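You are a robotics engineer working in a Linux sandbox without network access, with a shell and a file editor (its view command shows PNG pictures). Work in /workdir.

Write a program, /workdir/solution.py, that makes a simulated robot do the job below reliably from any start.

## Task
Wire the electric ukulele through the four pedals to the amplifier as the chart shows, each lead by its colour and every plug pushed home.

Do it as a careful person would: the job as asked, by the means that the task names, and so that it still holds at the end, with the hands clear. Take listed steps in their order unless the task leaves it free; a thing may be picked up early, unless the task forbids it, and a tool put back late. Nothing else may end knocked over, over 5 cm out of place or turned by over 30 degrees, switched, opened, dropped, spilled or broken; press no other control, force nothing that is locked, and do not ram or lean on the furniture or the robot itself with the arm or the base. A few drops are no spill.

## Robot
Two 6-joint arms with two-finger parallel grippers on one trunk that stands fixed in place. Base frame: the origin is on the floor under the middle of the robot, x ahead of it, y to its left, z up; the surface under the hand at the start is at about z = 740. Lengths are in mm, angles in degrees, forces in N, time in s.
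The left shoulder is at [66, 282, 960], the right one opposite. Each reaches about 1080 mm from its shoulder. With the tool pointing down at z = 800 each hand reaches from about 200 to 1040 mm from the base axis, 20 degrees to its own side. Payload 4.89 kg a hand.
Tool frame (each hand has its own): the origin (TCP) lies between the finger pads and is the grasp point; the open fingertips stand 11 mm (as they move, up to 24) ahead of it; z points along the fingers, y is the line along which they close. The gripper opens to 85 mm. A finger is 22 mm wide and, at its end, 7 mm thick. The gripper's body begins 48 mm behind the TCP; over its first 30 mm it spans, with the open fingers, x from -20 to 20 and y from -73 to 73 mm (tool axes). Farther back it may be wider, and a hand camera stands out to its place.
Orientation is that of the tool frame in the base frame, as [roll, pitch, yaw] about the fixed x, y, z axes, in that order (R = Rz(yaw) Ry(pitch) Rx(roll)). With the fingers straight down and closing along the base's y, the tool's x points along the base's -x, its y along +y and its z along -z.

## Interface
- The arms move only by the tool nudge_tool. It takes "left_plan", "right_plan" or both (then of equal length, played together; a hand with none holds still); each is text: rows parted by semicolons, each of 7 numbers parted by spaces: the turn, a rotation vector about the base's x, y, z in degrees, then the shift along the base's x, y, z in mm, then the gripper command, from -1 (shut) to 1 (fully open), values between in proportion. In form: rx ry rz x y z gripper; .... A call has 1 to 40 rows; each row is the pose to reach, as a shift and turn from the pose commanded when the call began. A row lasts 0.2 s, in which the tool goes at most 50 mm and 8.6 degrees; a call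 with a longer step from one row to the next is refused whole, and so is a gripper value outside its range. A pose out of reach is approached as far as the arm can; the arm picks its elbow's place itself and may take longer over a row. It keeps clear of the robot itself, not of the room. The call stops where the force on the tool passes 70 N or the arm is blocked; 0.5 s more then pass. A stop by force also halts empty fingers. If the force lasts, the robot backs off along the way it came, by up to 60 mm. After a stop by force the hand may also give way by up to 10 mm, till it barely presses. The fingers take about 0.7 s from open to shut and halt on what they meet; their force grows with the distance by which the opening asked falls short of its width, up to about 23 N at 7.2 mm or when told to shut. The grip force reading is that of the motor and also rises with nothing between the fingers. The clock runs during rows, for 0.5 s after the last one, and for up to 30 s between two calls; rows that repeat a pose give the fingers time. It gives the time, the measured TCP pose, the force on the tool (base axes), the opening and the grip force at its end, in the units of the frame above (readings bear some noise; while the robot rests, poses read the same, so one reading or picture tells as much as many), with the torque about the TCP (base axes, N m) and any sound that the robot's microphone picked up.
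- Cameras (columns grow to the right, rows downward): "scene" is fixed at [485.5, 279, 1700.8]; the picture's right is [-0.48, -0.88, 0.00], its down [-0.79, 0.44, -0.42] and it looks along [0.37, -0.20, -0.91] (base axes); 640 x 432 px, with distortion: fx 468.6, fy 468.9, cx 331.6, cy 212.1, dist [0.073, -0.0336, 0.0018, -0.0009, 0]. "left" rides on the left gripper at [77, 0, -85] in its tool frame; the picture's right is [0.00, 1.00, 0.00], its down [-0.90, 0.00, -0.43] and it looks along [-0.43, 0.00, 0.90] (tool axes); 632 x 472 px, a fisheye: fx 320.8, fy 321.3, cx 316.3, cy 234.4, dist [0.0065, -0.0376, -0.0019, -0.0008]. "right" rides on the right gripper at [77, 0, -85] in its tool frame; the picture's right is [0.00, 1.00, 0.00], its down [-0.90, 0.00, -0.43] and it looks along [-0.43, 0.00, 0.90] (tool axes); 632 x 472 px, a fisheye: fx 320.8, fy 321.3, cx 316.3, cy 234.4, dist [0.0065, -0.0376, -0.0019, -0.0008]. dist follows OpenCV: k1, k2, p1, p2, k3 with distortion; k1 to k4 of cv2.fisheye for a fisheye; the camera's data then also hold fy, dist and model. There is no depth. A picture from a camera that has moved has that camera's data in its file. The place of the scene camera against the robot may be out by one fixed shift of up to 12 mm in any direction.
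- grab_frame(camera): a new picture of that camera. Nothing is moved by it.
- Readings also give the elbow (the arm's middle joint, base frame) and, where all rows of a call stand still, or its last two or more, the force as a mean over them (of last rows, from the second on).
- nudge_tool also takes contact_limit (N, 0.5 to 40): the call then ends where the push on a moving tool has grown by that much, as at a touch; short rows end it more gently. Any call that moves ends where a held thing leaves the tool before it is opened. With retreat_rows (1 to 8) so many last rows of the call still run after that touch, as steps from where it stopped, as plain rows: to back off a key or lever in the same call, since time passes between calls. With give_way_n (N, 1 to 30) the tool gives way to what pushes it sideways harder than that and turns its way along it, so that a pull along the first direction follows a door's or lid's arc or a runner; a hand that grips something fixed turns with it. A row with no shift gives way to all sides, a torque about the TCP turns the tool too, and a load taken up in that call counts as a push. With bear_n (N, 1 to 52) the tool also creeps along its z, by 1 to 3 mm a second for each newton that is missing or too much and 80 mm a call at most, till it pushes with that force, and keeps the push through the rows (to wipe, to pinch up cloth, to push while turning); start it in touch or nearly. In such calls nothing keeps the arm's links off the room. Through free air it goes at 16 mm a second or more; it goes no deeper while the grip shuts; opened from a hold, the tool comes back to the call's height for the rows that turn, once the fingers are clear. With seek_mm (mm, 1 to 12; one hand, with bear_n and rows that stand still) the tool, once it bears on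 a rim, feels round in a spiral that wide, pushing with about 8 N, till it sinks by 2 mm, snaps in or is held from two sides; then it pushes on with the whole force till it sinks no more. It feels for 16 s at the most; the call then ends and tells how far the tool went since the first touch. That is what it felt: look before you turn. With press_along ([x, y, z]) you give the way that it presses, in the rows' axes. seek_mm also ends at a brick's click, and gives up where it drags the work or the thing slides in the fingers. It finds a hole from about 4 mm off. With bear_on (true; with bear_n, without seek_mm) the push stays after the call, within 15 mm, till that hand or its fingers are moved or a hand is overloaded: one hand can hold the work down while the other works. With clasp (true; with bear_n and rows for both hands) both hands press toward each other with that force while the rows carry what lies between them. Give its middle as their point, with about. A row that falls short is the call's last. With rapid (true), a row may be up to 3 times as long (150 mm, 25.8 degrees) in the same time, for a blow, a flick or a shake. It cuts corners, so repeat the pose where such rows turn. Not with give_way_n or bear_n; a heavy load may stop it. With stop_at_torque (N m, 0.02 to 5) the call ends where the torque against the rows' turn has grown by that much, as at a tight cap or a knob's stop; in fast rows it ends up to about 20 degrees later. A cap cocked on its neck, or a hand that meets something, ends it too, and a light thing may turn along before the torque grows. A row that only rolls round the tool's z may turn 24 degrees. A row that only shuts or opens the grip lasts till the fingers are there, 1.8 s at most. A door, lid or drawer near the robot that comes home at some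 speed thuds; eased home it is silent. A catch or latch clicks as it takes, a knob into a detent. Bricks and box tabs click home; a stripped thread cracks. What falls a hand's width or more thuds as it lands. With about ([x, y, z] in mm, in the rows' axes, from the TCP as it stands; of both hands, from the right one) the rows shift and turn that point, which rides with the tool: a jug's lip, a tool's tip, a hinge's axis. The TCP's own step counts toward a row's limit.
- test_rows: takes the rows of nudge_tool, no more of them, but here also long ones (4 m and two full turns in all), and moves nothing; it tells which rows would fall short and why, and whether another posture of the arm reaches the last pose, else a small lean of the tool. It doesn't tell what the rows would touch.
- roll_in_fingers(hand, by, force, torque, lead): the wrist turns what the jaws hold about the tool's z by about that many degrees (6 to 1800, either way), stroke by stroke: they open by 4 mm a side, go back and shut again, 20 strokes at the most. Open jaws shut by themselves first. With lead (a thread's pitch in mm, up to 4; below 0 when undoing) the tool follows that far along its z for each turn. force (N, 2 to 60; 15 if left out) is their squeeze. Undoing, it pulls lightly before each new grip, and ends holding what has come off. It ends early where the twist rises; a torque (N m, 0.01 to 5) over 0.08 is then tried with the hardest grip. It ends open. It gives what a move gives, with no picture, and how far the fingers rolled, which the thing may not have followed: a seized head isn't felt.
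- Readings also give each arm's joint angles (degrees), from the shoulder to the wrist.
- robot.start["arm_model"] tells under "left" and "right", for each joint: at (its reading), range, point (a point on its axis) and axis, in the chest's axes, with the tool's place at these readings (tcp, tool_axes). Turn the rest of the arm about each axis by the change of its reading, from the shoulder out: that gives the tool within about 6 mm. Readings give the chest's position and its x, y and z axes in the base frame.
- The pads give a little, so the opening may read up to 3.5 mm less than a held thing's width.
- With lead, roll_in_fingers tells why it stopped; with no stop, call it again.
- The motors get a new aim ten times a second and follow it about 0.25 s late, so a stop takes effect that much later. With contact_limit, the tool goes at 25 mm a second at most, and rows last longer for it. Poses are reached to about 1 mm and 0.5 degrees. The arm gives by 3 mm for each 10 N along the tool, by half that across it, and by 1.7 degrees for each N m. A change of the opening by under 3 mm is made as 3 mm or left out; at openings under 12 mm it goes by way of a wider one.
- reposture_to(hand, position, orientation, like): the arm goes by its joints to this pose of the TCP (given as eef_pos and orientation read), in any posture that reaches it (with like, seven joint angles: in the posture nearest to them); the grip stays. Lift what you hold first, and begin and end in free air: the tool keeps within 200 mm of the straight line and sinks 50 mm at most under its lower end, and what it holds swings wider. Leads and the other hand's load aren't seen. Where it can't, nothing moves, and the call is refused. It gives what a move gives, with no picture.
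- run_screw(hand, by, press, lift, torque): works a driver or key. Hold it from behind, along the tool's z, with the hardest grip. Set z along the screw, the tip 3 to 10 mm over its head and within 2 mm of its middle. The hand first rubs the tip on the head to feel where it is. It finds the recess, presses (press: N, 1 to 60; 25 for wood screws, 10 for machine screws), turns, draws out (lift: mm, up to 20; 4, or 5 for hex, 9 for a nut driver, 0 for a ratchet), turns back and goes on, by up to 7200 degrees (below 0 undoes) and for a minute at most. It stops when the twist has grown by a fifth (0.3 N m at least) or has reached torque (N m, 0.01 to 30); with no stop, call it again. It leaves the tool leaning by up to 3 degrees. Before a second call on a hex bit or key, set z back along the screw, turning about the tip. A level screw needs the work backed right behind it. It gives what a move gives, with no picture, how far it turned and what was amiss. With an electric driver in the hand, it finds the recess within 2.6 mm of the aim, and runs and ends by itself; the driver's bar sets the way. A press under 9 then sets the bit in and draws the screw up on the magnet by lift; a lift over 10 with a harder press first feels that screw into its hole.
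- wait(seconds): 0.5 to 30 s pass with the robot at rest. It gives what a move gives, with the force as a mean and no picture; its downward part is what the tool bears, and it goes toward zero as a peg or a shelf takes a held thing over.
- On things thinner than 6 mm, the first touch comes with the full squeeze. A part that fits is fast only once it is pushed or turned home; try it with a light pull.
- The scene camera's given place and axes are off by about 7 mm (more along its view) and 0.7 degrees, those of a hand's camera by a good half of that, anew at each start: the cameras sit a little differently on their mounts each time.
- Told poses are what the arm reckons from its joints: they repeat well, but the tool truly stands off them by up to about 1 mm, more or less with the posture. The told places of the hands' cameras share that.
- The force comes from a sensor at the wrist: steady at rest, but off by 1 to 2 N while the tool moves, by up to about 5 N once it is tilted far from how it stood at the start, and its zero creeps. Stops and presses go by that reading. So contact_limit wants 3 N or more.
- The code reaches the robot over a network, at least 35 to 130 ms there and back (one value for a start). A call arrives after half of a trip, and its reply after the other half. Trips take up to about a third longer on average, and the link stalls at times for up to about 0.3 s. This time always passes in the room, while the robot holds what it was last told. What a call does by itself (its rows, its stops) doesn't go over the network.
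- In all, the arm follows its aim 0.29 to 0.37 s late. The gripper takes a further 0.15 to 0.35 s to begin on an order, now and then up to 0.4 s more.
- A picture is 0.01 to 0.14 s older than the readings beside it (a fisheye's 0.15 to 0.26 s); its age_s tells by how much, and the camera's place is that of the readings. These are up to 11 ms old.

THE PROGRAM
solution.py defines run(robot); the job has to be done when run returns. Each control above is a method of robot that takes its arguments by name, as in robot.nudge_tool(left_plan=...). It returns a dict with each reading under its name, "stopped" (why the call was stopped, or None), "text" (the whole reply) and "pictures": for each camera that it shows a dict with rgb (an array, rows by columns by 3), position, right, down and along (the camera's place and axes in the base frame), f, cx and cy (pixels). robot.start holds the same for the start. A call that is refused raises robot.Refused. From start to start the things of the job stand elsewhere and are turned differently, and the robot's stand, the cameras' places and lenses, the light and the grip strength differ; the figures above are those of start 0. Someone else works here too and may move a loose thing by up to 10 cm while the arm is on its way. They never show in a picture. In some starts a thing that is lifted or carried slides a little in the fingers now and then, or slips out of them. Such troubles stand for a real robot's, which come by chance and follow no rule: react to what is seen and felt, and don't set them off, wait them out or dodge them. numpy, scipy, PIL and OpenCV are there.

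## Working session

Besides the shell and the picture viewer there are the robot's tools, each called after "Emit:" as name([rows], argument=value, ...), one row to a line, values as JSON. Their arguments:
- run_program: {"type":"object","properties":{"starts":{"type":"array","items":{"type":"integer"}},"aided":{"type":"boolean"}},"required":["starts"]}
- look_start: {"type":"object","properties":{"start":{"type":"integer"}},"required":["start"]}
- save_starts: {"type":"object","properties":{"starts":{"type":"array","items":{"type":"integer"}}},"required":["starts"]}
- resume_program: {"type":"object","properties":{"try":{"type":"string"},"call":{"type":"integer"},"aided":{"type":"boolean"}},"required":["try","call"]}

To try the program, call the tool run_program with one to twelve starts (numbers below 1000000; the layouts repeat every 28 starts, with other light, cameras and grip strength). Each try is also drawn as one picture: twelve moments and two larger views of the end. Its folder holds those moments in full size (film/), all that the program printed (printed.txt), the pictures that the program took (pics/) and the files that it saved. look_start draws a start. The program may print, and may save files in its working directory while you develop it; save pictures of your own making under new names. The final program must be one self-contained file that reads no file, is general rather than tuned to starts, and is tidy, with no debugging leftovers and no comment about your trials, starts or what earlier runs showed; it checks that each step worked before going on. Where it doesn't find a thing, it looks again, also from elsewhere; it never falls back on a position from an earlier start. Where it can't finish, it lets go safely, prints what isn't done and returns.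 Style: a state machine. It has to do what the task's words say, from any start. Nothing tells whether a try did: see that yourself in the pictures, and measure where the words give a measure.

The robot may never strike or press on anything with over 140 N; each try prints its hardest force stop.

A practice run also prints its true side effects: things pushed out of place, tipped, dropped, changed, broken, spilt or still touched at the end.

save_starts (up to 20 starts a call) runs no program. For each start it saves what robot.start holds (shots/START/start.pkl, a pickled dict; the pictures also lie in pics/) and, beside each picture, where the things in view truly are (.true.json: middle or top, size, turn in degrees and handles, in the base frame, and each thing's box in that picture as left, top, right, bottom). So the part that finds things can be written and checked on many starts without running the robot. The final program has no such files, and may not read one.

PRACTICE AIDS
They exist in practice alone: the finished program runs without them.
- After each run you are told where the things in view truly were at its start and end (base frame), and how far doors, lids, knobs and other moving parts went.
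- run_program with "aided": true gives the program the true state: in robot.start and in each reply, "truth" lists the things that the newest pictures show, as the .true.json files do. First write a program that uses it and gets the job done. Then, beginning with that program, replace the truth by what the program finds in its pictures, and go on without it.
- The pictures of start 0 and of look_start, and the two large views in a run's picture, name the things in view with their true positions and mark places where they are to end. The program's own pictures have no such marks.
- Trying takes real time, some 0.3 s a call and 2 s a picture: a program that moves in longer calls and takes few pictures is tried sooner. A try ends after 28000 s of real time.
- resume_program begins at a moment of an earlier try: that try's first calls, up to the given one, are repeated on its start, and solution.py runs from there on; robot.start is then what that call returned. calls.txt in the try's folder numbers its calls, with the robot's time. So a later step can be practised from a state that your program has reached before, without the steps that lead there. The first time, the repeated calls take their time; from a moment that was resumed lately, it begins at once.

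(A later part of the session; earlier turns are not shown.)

View /tmp/ends1.png

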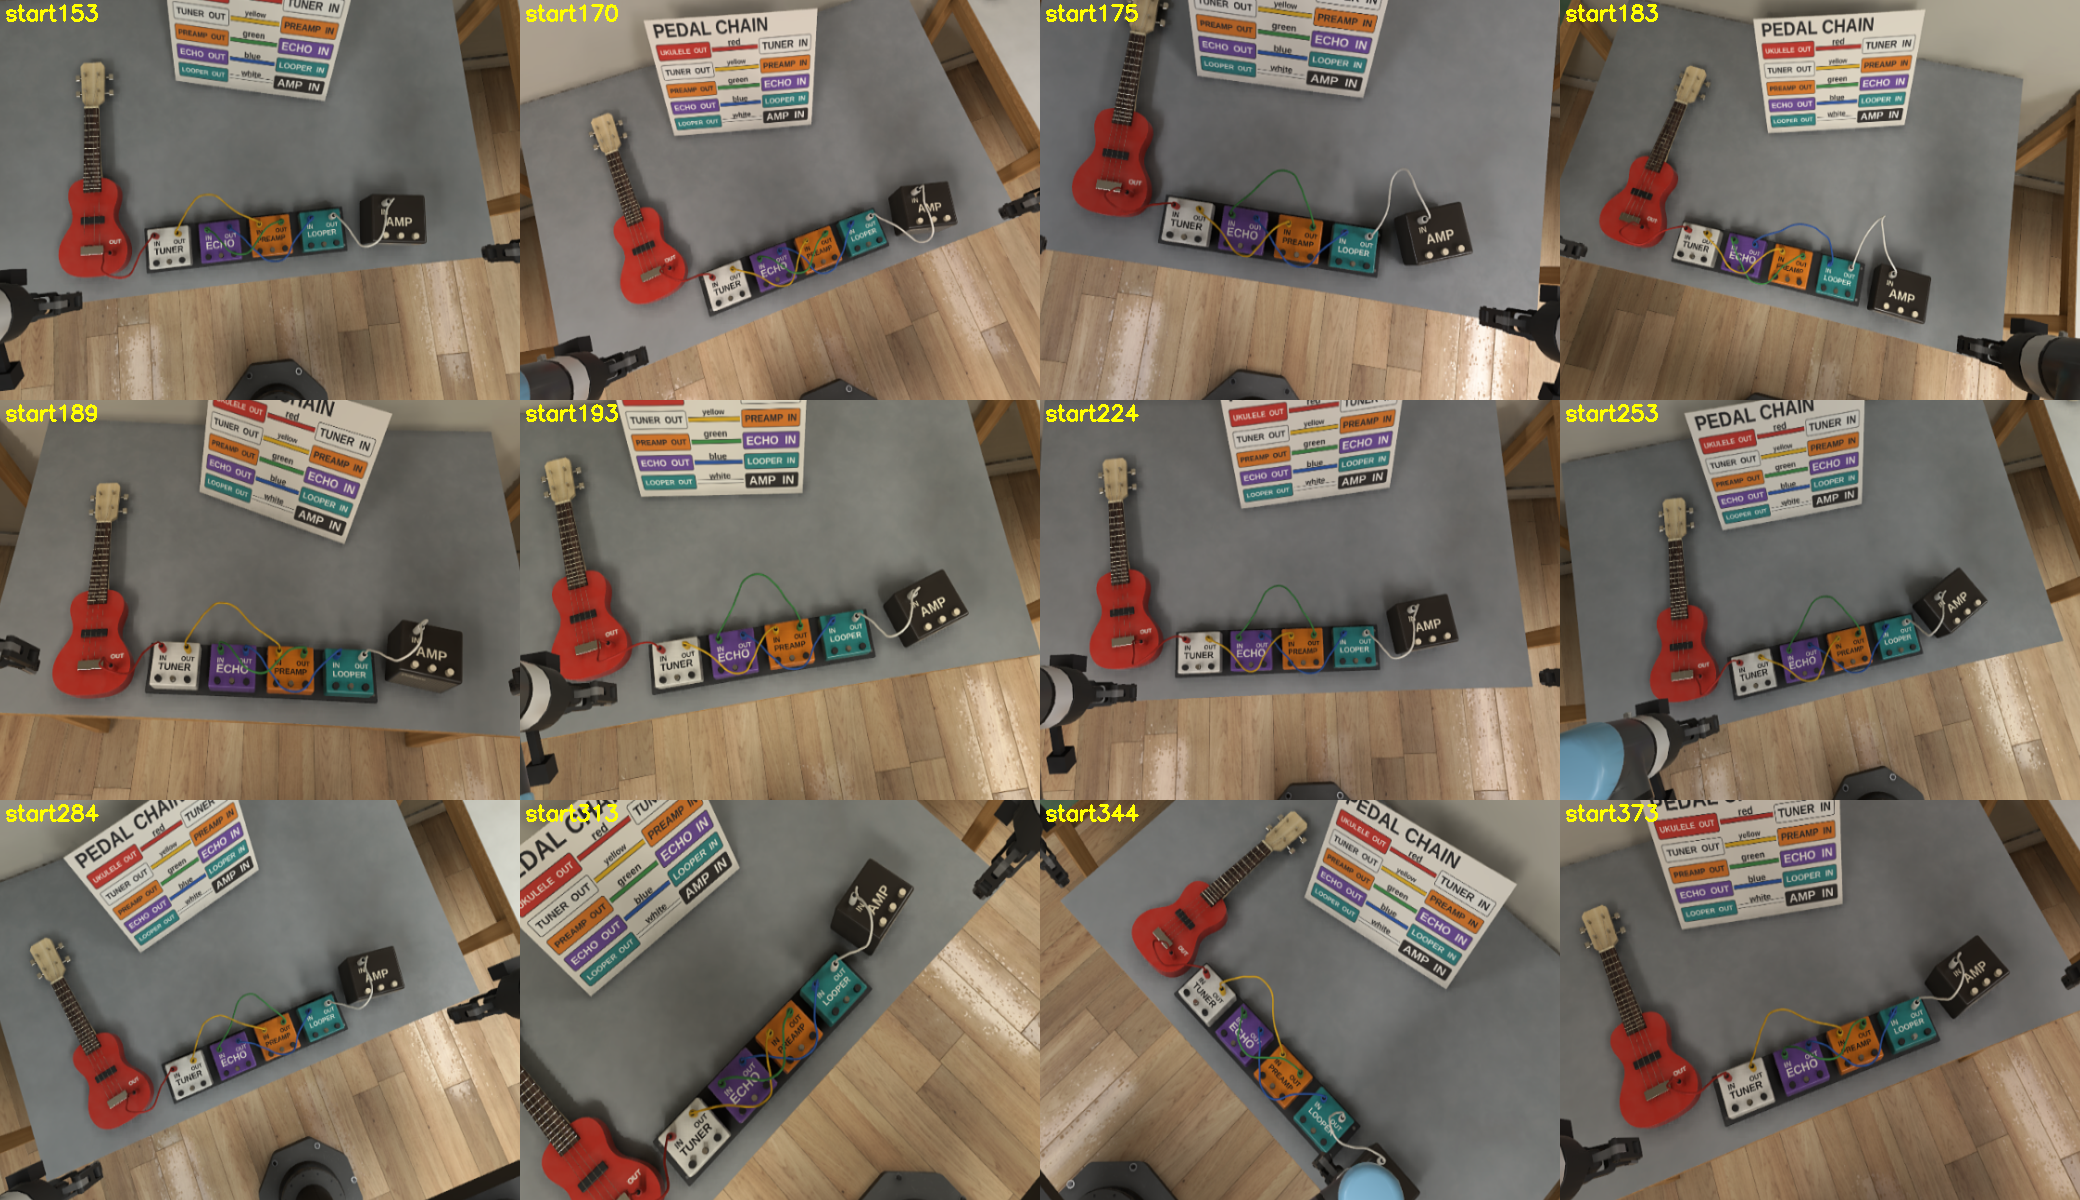

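View /tmp/ends2.png

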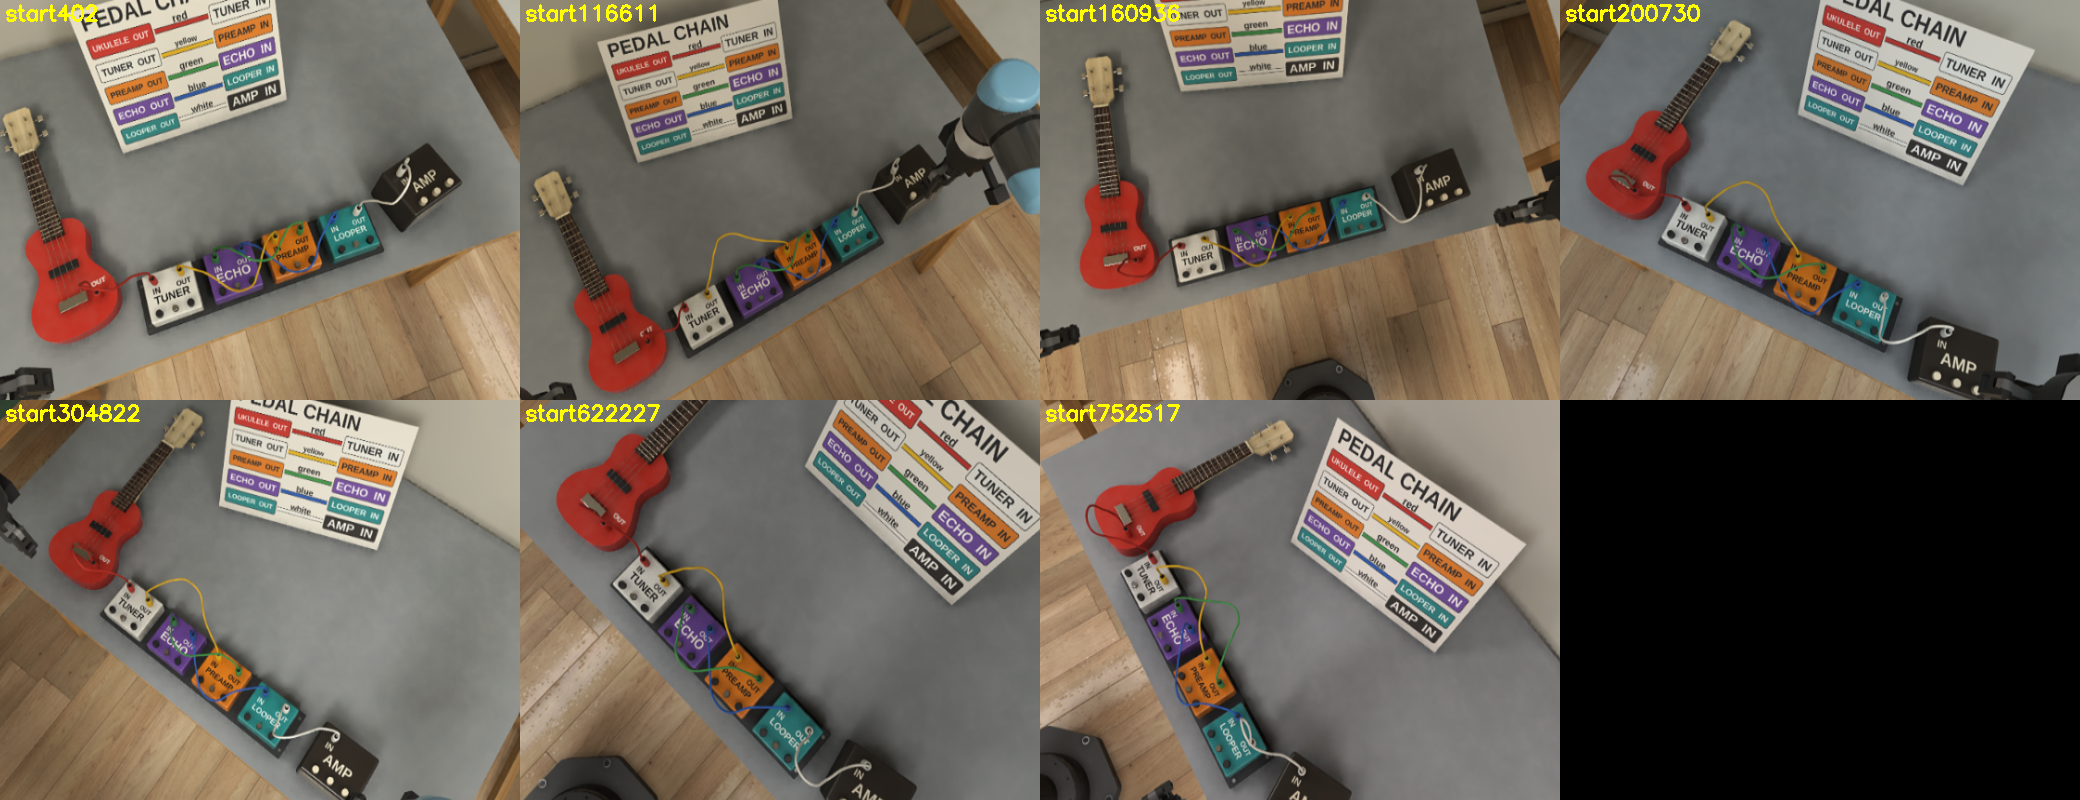

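```bash
cd /workdir && python3 - <<'E'
import glob,cv2,numpy as np,os
fs=sorted(glob.glob('runs/028_start183/pics/*.png'))
fs=[f for f in fs if 135<=int(os.path.basename(f)[:3])<=232]
ims=[]
for f in fs:
    im=cv2.resize(cv2.imread(f),(421,315))
    cv2.putText(im,os.path.basename(f)[:-4],(5,20),0,0.6,(0,255,255),2)
    ims.append(im)
while len(ims)%5: ims.append(np.zeros_like(ims[0]))
cv2.imwrite('/tmp/a.png',np.vstack([np.hstack(ims[i:i+5]) for i in range(0,len(ims),5)]))
E
sed -n 130,235p runs/028_start183/calls.txt | tr '\n' ';'
```

```text
130 325.1 s grab_frame;131 328.2 s nudge_tool;132 328.3 s grab_frame;133 330.9 s nudge_tool;134 335.8 s nudge_tool;135 337.2 s nudge_tool;136 339.4 s nudge_tool;137 343.9 s nudge_tool;138 346.7 s nudge_tool;139 346.9 s grab_frame;140 350.3 s wait;141 350.4 s grab_frame;142 353.9 s wait;143 354.1 s grab_frame;144 357.5 s wait;145 357.7 s grab_frame;146 361.1 s wait;147 361.3 s grab_frame;148 364.8 s wait;149 364.9 s grab_frame;150 368.4 s wait;151 368.5 s grab_frame;152 372.0 s wait;153 372.2 s grab_frame;154 375.1 s nudge_tool;155 375.2 s grab_frame;156 378.4 s nudge_tool;157 378.5 s grab_frame;158 381.5 s nudge_tool;159 381.6 s grab_frame;160 384.0 s nudge_tool;161 388.9 s nudge_tool;162 392.5 s nudge_tool;163 392.6 s grab_frame;164 394.8 s nudge_tool;165 395.0 s grab_frame;166 397.2 s nudge_tool;167 403.4 s nudge_tool;168 405.6 s nudge_tool;169 414.8 s nudge_tool;170 419.2 s nudge_tool;171 421.5 s nudge_tool;172 421.6 s grab_frame;173 424.0 s nudge_tool;174 424.2 s grab_frame;175 425.8 s nudge_tool;176 425.9 s grab_frame;177 427.9 s nudge_tool;178 429.4 s nudge_tool;179 435.2 s nudge_tool;180 437.2 s nudge_tool;181 444.4 s nudge_tool;182 447.3 s nudge_tool;183 449.7 s nudge_tool;184 453.0 s nudge_tool;185 453.1 s grab_frame;186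 457.7 s nudge_tool;187 459.9 s nudge_tool;188 463.2 s nudge_tool;189 463.3 s grab_frame;190 467.1 s nudge_tool;191 472.6 s nudge_tool;192 472.8 s grab_frame;193 475.1 s nudge_tool;194 479.9 s nudge_tool;195 481.9 s nudge_tool;196 484.2 s nudge_tool;197 499.9 s nudge_tool;198 505.9 s nudge_tool;199 508.6 s nudge_tool;200 517.4 s nudge_tool;201 519.8 s nudge_tool;202 522.2 s nudge_tool;203 526.2 s nudge_tool;204 526.4 s grab_frame;205 529.8 s wait;206 530.0 s grab_frame;207 533.4 s wait;208 533.5 s grab_frame;209 536.4 s nudge_tool;210 536.5 s grab_frame;211 538.9 s nudge_tool;212 539.0 s grab_frame;213 542.0 s nudge_tool;214 542.2 s grab_frame;215 545.8 s nudge_tool;216 545.9 s grab_frame;217 549.4 s wait;218 549.5 s grab_frame;219 552.2 s nudge_tool;220 552.3 s grab_frame;221 554.5 s nudge_tool;222 554.6 s grab_frame;223 557.6 s nudge_tool;224 557.7 s grab_frame;225 561.3 s nudge_tool;226 561.5 s grab_frame;227 564.9 s wait;228 565.0 s grab_frame;229 567.7 s nudge_tool;230 567.8 s grab_frame;231 570.0 s nudge_tool;232 570.1 s grab_frame;233 573.1 s nudge_tool;234 573.2 s grab_frame;235 577.0 s nudge_tool;
```

View /tmp/a.png

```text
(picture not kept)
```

```bash
cd /workdir && sed -n 800,1220p solution.py
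```

```text
    raise Setback(f"the hanging {colour} plug is not seen")


def find_held(views, colour, held):
    """The plug between the fingers, in the tool frame: as it was held, unless it has clearly slid or turned."""
    fit = PlugFit([view.in_tool_frame() for view in views], colour)
    shifts = grid(np.arange(-12, 13, 2), [0], np.arange(-12, 13, 2)).reshape(-1, 3)
    turned = [turn(Y, angle) @ held.axis for angle in range(-30, 31, 5)]
    centres, axes = np.tile(held.centre + shifts, (len(turned), 1)), np.repeat(turned, len(shifts), 0)
    cost = close_to(held, 6.0)
    i = np.argmax(fit.score(centres, axes, 1.5) - cost(centres, axes))
    plug = fit.refine(Plug(centres[i], axes[i]), COARSE[3:] + FINE, cost)
    sharp, sharp_before = fit.quality(plug)[0], fit.quality(fit.refine(held, FINE, close_to(held, 0.7)))[0]
    return plug if sharp > max(0.45, sharp_before + 0.025) else held


def stand_out(views, colour, seated, point):
    """How far the plug in the socket at a point is seen to stand above its seat; infinite for a bare hole."""
    views = [view for view in views
             if norm(view.project(seated.centre) - view.centre) < 230 and norm(view.eye.p - point) < 380]
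    if not views:
        return 0.0
    heights = np.arange(-4, PIN_LENGTH, 0.5)
    scores = PlugFit(views, colour).score(seated.centre + heights[:, None] * Z, np.tile(-Z, (len(heights), 1)), 0.8)
    bare = any(score > 0.7 for view in views for _, score in socket_marks(view, point, 3))
    if scores.max() > 0.7:
        return heights[scores.argmax()]
    return np.inf if bare else 0.0


def stirred(before, after):
    """Whether anything has moved between two pictures from the same place."""
    change = cv2.blur(after.rgb / after.rgb.mean() - before.rgb / before.rgb.mean(), (5, 5))
    return (np.abs(change).max(axis=-1) > 0.2).sum() > 25


# ---------------------------------------------------------------------------------------- planning

OUT_OF_REACH = -1000.0
CLEAR_Z = 1000.0  # a tool this high is clear of the wired cables
ESCAPES = ((-60, 0, 40), (70, 0, 0), (0, 70, 20), (0, -70, 20))
HOME = {hand: Pose(np.array([600.0, SIDE[hand] * 400, 1080]), DOWN) for hand in HANDS}
WITHDRAWN = {hand: HOME[hand].shifted(-200 * X) for hand in HANDS}


def facing(target, R, distance):
    """The tool pose with frame R whose camera has the target a little above its picture's middle."""
    return Pose(target - R @ (np.array([77, 0, -85]) + distance * unit([-0.25, 0, 0.97])), R)


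class Planner:
    """Knows what is in the way, and moves the arms round it."""

    def __init__(self, rig):
        self.rig = rig
        self.solid = {"table": Box.standing((1000, 0), 0, (820, 2000, 40), TABLE_Z - 40)}
        self.cables = {}
        self.collisions = 0

    def hidden(self, eye, points):
        """Which of the points an eye cannot see for the chart, a pedal or the amplifier."""
        sight = points[:, None] + np.linspace(0.02, 0.8, 40)[:, None] * (eye - points)[:, None]
        return np.any([self.solid[name].distance(sight).min(axis=-1) < 6
                       for name in PEDALS + (AMPLIFIER, "chart")], axis=0)

    def clearance(self, hand, poses, opening=None, pads=True, cables=True, beside=None):
        """For each of a stack of poses, the gap to the nearest thing, or OUT_OF_REACH."""
        rig, other = self.rig, OTHER[hand]
        centres, radii = rig.arms[hand].balls(poses, rig.opening(hand) if opening is None else opening)
        if not pads:
            centres, radii = centres[:, PAD_BALLS:], radii[PAD_BALLS:]
        boxes = list(self.solid.values()) + (list(self.cables.values()) if cables else [])
        gaps = [(box.distance(centres) - radii).min(axis=-1) for box in boxes]
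        others, other_radii = rig.arms[other].balls(beside or rig.aim[other], rig.opening(other))
        between = norm(centres[:, :, None] - others[..., None, :, :]) - radii[:, None] - other_radii
        gaps.append(between.min(axis=(1, 2)) - 10)
        least_spare = min(0, rig.arms[hand].joints(rig.aim[hand])[1] - 1)
        return np.where(rig.arms[hand].joints(poses)[1] > least_spare, np.min(gaps, axis=0), OUT_OF_REACH)

    def gap(self, hand, path, opening=None, **options):
        """The least clearance along a path, which the joints must be able to follow without a jump."""
        joints = self.rig.arms[hand].joints(path)[0]
        smooth = np.abs(np.diff(joints, axis=0)).max(initial=0) < 25
        return self.clearance(hand, path, opening, **options).min() if smooth else OUT_OF_REACH

    def room_above(self, hand, pose, opening, beside):
        """The clearance on the last of the way straight down to a pose: from firm things, and from the cables too."""
        way = straight([pose.shifted(130 * Z)], [pose], 12)[0]
        return [self.gap(hand, way, opening, pads=False, cables=cables, beside=beside) for cables in (False, True)]

    def within_reach(self, hand, path):
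        """The first part of a path, as far as the arm can follow it with ease."""
        easy = self.rig.arms[hand].joints(path)[1] > 3
        return path[:max(1, np.argmin(np.r_[easy, False]))]

    def route(self, hand, goal):
        """A free way for an empty hand: the direct one if there is, else one over higher or nearer poses."""
        arm, start = self.rig.arms[hand], self.rig.aim[hand]
        ends = self.clearance(hand, Pose.stack([start, goal]))
        if ends[1] < 0:
            return None
        away = np.array([-60, SIDE[hand] * 60, 60])
        exits, entries = ([pose.shifted(60 * Z), pose.backed(70), pose.shifted(away), pose.shifted(2 * away)]
                          for pose in (start, goal))
        options = [[]] + [[via] for via in exits + entries + [HOME[hand]]]
        options += [[a, b] for a, b in zip(exits, entries)] + [[a, HOME[hand], b] for a in exits for b in entries]
        for vias in options:
            stops = [start] + vias + [goal]
            if (arm.joints(Pose.stack(stops[1:]))[1] > 0).all():
                path = Pose.joined([arm.swing(a, b) for a, b in zip(stops, stops[1:])])
                needed = np.minimum(ends[0] + 0.2 * norm(path.p - start.p), ends[1] + 0.2 * norm(path.p - goal.p)) - 3
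                if (self.clearance(hand, path) > np.minimum(needed, 20)).all():
                    return path
        return None

    def go(self, paths, pace=40.0):
        stopped = self.rig.follow(paths, pace)
        if stopped:
            self.collisions += "force" in stopped or "blocked" in stopped
            raise Setback(stopped)

    def feel(self, hand, path):
        """Follows a path gently and tells whether it got through; a hand that is held back returns along it."""
        stopped = self.rig.follow({hand: path}, guard=15)
        if stopped:
            now = self.rig.aim[hand]
            back = path[np.argmin(norm(path.p - now.p) + turn_between(path.R, now.R))::-1]
            self.go({hand: back[:max(1, len(back.p) - 2)]}, pace=12)
        return not stopped

    def is_low(self, hand):
        return self.rig.aim[hand].p[2] < CLEAR_Z - 50

    def way_up(self, hand, pose):
        return self.within_reach(hand, straight([pose], [pose.shifted(max(CLEAR_Z - pose.p[2], 0) * Z)])[0])

    def back_off(self, hand):
        """Draws an open hand back and up from among the cables; where one catches on it, it slips out sideways."""
        start = self.rig.aim[hand]
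        behind = self.within_reach(hand, straight([start], [start.backed(80)])[0])
        if self.feel(hand, Pose.joined([behind, self.way_up(hand, behind[-1])])):
            return
        for escape in ESCAPES:
            aside = behind[len(behind.p) // 2].shifted(escape)
            path = Pose.joined(straight([self.rig.aim[hand]], [aside]) + [self.way_up(hand, aside)])
            if self.gap(hand, path, pads=False, cables=False) > 0 and self.feel(hand, path):
                return
        raise Setback(f"the {hand} hand is caught on a cable")

    def travel(self, hand, goal):
        if norm(goal.p - self.rig.aim[hand].p) + turn_between(goal.R, self.rig.aim[hand].R) < 4:
            return
        path = self.route(hand, goal)
        if path is None:
            raise Setback(f"the {hand} hand has no free way")
        self.go({hand: path})

    def visit(self, hand, poses):
        """Takes a hand to one after another of those poses that it can get to, and yields at each."""
        for pose in poses:
            if self.route(hand, pose) is not None:
                self.travel(hand, pose)
                yield pose

    def in_step(self, stages):
        """Straight paths for both hands through stages, each a pose for every hand, and their least clearance."""
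        stages = [self.rig.aim] + stages
        legs = [straight([a[hand] for hand in HANDS], [b[hand] for hand in HANDS]) for a, b in zip(stages, stages[1:])]
        paths = {hand: Pose.joined([leg[i] for leg in legs]) for i, hand in enumerate(HANDS)}
        return paths, min(self.gap(hand, paths[hand], beside=paths[OTHER[hand]], cables=False, pads=False)
                          for hand in HANDS)

    def carry(self, choices, pace=25.0):
        """Moves both hands in step by the first roomy enough of several series of stages."""
        plans = []
        for stages in choices:
            plans.append(self.in_step(stages))
            if plans[-1][1] > 12:
                break
        paths, gap = max(plans, key=lambda plan: plan[1])
        if gap < 0:
            raise Setback("the hands have no free way together")
        self.go(paths, pace)


# ----------------------------------------------------------------------------------------- the job

GRASP = Plug(np.array([4.0, 0.0, 16.5]), np.array([cos(50), 0.0, sin(50)]))  # a well-held plug, tool frame
HANG_Z, HANG_DROP, HANG_OFFSET = 970.0, 335.0, 55.0
TAKE_AZIMUTH = 140.0
PUSH_AZIMUTHS = (155.0, 210.0, 110.0)  # each new try at a socket bends the cables round it another way
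NARROW, WIDE = 28.0, 44.0
HOVER = 130.0  # how high over its socket a plug arrives
PINCH_SPOTS = ((0, 0), (0, -4), (0, 4), (32, 0), (32, -8), (32, 8))  # along and beside a lying plug
SURVEY_STANCES = ((180, 0), (250, 0), (215, 25), (180, 35), (125, 35), (110, 0))  # azimuth and lean
SURVEY_SHIFTS = np.array([(0, 0, 0), (-35, 45, 25), (25, -45, -15)], float)
TRIES_IN_A_ROW, SETBACKS_ALLOWED, COLLISIONS_ALLOWED = 3, 30, 2


@dataclass
class Socket:
    device: str
    point: np.ndarray
    filled: bool = False
    home: bool = False  # whether its plug was heard to snap in
    refusals: int = 0  # how often it would not
    proud: float = 0.0  # by how much its plug was last seen to stand out
    reseated: bool = False

    def plug(self, depth=PIN_LENGTH):
        """A plug whose pin is that deep in this socket, or above it where the depth is below zero."""
        return Plug(self.point + (BARREL_HALF + PIN_LENGTH - depth) * Z, -Z)


@dataclass
class Lead:
    """A lead and its two sockets, by the hand that serves each."""
    colour: str
    sockets: dict
    lies_at: float  # its y on the table, infinite where that is not known
    put_off: int = 0
    bad_pinches: list = field(default_factory=list)

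    @property
    def wired(self):
        return all(socket.filled for socket in self.sockets.values())

    @property
    def stuck(self):
        """Whether it is plugged into a loose device alone, which a pull on the plug would lift."""
        return [socket.device in LOOSE for socket in self.sockets.values() if socket.filled] == [True]

    def screens(self, other):
        """How much this lead, once wired, would arch between the robot and the place where another lies."""
        right, left = sorted(socket.point[1] for socket in self.sockets.values())
        return ramp(min(other.lies_at - right, left - other.lies_at), -50, 20)


@dataclass
class Pinch:
    """A way to pick up a lying plug: where the fingertips go, and the width that they will hold."""
    merit: float
    hand: str
    pose: Pose
    plug: Plug
    spot: np.ndarray
    width: float


class Job:
    """The state machine: each state is a method that does one step and returns the next state.

    survey -> choose -> decide -> (find -> pick_up | take | dangle | insert | unplug) -> decide ...
    and, once every lead is wired, choose -> inspect (-> reseat -> inspect) -> finish.
    A step that fails raises a Setback.
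    """

    def __init__(self, robot):
        self.rig = Rig(robot)
        self.plan = Planner(self.rig)
        self.leads, self.lead, self.pinch = [], None, None
        self.station = None  # where a free plug hangs to be taken
        self.held = dict.fromkeys(HANDS)  # each hand's plug, in its tool frame
        self.ready = dict.fromkeys(HANDS, False)  # whether it is held fit to be pushed in
        self.setbacks, self.failed, self.streak = 0, None, 0

    def run(self):
        state = self.survey
        while state:
            try:
                state = state()
            except Exception as setback:  # a Setback, a refused call, or a fit with nothing to work on
                print(f"{state.__name__}: {setback}")
                state = self.recover(state)

    def recover(self, state):
        """Has a failed step tried again; after repeated failures the lead is put down for later."""
        self.setbacks += 1
        self.streak = self.streak + 1 if state == self.failed else 1
        self.failed = state
        if state == self.survey:
            return self.survey if self.setbacks < len(SURVEY_SHIFTS) else self.finish
        if self.setbacks > SETBACKS_ALLOWED or self.plan.collisions > COLLISIONS_ALLOWED or state == self.inspect:
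            return self.finish
        if state == self.pick_up:
            self.lead.bad_pinches.append(self.pinch.spot)
        return self.decide if self.streak < TRIES_IN_A_ROW else self.put_off

    # -- looking

    def views_from(self, hand, poses):
        return (self.rig.look(hand) for _ in self.plan.visit(hand, poses))

    @staticmethod
    def search(views, find):
        """Takes one more picture after another until find succeeds on those so far."""
        seen, failure = [], Setback("there is no place to look from")
        for view in views:
            seen.append(view)
            try:
                return find(seen)
            except Setback as setback:
                failure = setback
        raise failure

    def make_room(self, hand):
        """Takes the other hand home, or farther out where a hand has reached across."""
        other = OTHER[hand]
        across = max(SIDE[other] * self.rig.aim[hand].p[1] - 80, 0)
        self.plan.travel(other, HOME[other].shifted(SIDE[other] * across * Y))

    def survey(self):
        """Finds the devices' sockets and reads from the chart which lead joins which."""
        rig, plan, shift = self.rig, self.plan, SURVEY_SHIFTS[self.setbacks]
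        overviews, chart_views = [], []
        for hand in HANDS:
            self.make_room(hand)
            plan.travel(hand, Pose(shift + [760, SIDE[hand] * 130, 1020], DOWN))
            view = rig.look(hand)
            rig.gain[hand] = view.table_gain([860, SIDE[hand] * 90])
            view.rebalance(rig.gain[hand])
            overviews.append(view)
            chart_views += self.views_from(hand, [Pose(shift + [720, SIDE[hand] * 100, 1020], leaning(180, 55))])
        inputs, outputs = self.measure_pedals(overviews, shift)
        for view in chart_views:
            view.remount(rig.mount[view.hand])
        rows, plan.solid["chart"] = read_chart(chart_views)
        middle = np.mean(list(inputs.values()) + list(outputs.values()), axis=0)
        outputs[UKULELE] = self.locate(UKULELE, "left", middle + 330 * Y)
        inputs[AMPLIFIER] = self.locate(AMPLIFIER, "right", middle - 330 * Y)
        self.station = np.array([min(middle[0] + 115, 860), 0, HANG_Z])
        for source, colour, sink in rows:
            ends = [Socket(source, outputs[source]), Socket(sink, inputs[sink])]
            ends.sort(key=lambda end: -end.point[1])
            seen = [plug.centre[1] for view in overviews for plug in self.lying(view, colour)]
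            self.leads.append(Lead(colour, dict(zip(HANDS, ends)), np.mean(seen) if seen else np.inf))
        return self.choose

    def measure_pedals(self, overviews, shift):
        """The pedals' IN and OUT sockets; seen from many sides, they also tell how the cameras are mounted."""
        points = {(colour, i): point for colour in PEDALS for i, point in enumerate(find_pedal(overviews, colour))}
        middle = np.mean(list(points.values()), axis=0) + shift / 2
        views = list(overviews)
        for hand in HANDS[::-1]:
            side = SIDE[hand]
            self.make_room(hand)
            views += self.views_from(hand, [facing(middle + side * 60 * Y, leaning(side * azimuth, lean), 230)
                                            for azimuth, lean in SURVEY_STANCES])
        sightings = []
        for view, (key, point) in itertools.product(views, points.items()):
            if norm(view.eye.p - point) < 380 and unit(view.eye.p - point)[2] > 0.55:
                marks = [mark for mark, _ in socket_marks(view, point, 10) if face_tint(view, mark, key[0]) > 0.3]
                sightings += [(view, key, view.project(mark)) for mark in marks[:1]]
        points = adjust_cameras(self.rig, sightings, points)
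        inputs, outputs = {}, {}
        for colour in PEDALS:
            left, right = points[colour, 0], points[colour, 1]
            inputs[colour], outputs[colour] = read_labels(colour, points, sightings)
            yaw = angle_of(right[0] - left[0], left[1] - right[1])
            self.plan.solid[colour] = Box.standing((left + right) / 2 - 29 * heading(yaw), yaw, PEDAL_SIZE, TABLE_Z)
        return inputs, outputs

    def locate(self, device, hand, near):
        """The socket of the ukulele or the amplifier, which stand loose; notes the room that they take."""
        outward = SIDE[hand] * Y
        poses = [facing(near + shift, leaning(azimuth, 0), 300) for shift, azimuth in (
            (0, 180), (70 * X, 160), (120 * outward, 200), (-70 * X, 180), (-100 * outward, 180))]
        point, self.plan.solid[device] = self.search(self.views_from(hand, poses),
                                                     lambda views: LOOSE[device](views[-1], near))
        return point

    # -- deciding

    def choose(self):
        """Takes on the lead that will be least in the way of the others; one that has been put off waits."""
        waiting = [lead for lead in self.leads if not lead.wired and not lead.stuck]
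        if not waiting:
            return self.inspect
        self.lead = min(waiting, key=lambda lead: (
            lead.put_off, sum(lead.screens(other) for other in waiting if other is not lead)))
        self.failed = None
        return self.decide

    def decide(self):
        """Picks the step that follows from what is held and what is plugged in."""
        for hand in HANDS:
            self.ready[hand] &= self.holds(hand, 2 * BARREL_RADIUS)
            if self.held[hand] and self.rig.opening(hand) < 2:
                self.let_go(hand, NARROW)
        holders = [hand for hand in HANDS if self.held[hand]]
        seated = [hand for hand in HANDS if self.lead.sockets[hand].filled]
        if self.lead.wired or self.lead.stuck and not self.ready[OTHER[seated[0]]]:
            self.put_down()
            return self.choose
        if seated:
            return self.insert if self.ready[OTHER[seated[0]]] else self.unplug
        if len(holders) == 2:
            for hand in filter(self.plan.is_low, HANDS):
                self.lift(hand, self.plan.way_up(hand, self.rig.aim[hand]))
            return self.insert if all(self.ready.values()) else self.dangle
        return self.take if holders else self.find

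    def put_off(self):
        """Lays a troublesome lead down, to begin it anew later."""
        self.lead.put_off += 1
        self.put_down()
        return self.choose

    # -- holding

    def holds(self, hand, width):
        return abs(self.rig.opening(hand) - width) < 2.5

    def close_on(self, hand, plug, width=2 * BARREL_RADIUS):
        """Shuts the fingers on a plug, which they bring into their middle."""
        held = plug.into(self.rig.measured(hand))
        self.rig.grip(hand, 0)
        if not self.holds(hand, width):
            self.let_go(hand, NARROW)
            raise Setback(f"the {hand} hand has missed the {self.lead.colour} plug")
        self.held[hand] = Plug(held.centre * [1, 0, 1], unit(held.axis * [1, 0, 1]))
```

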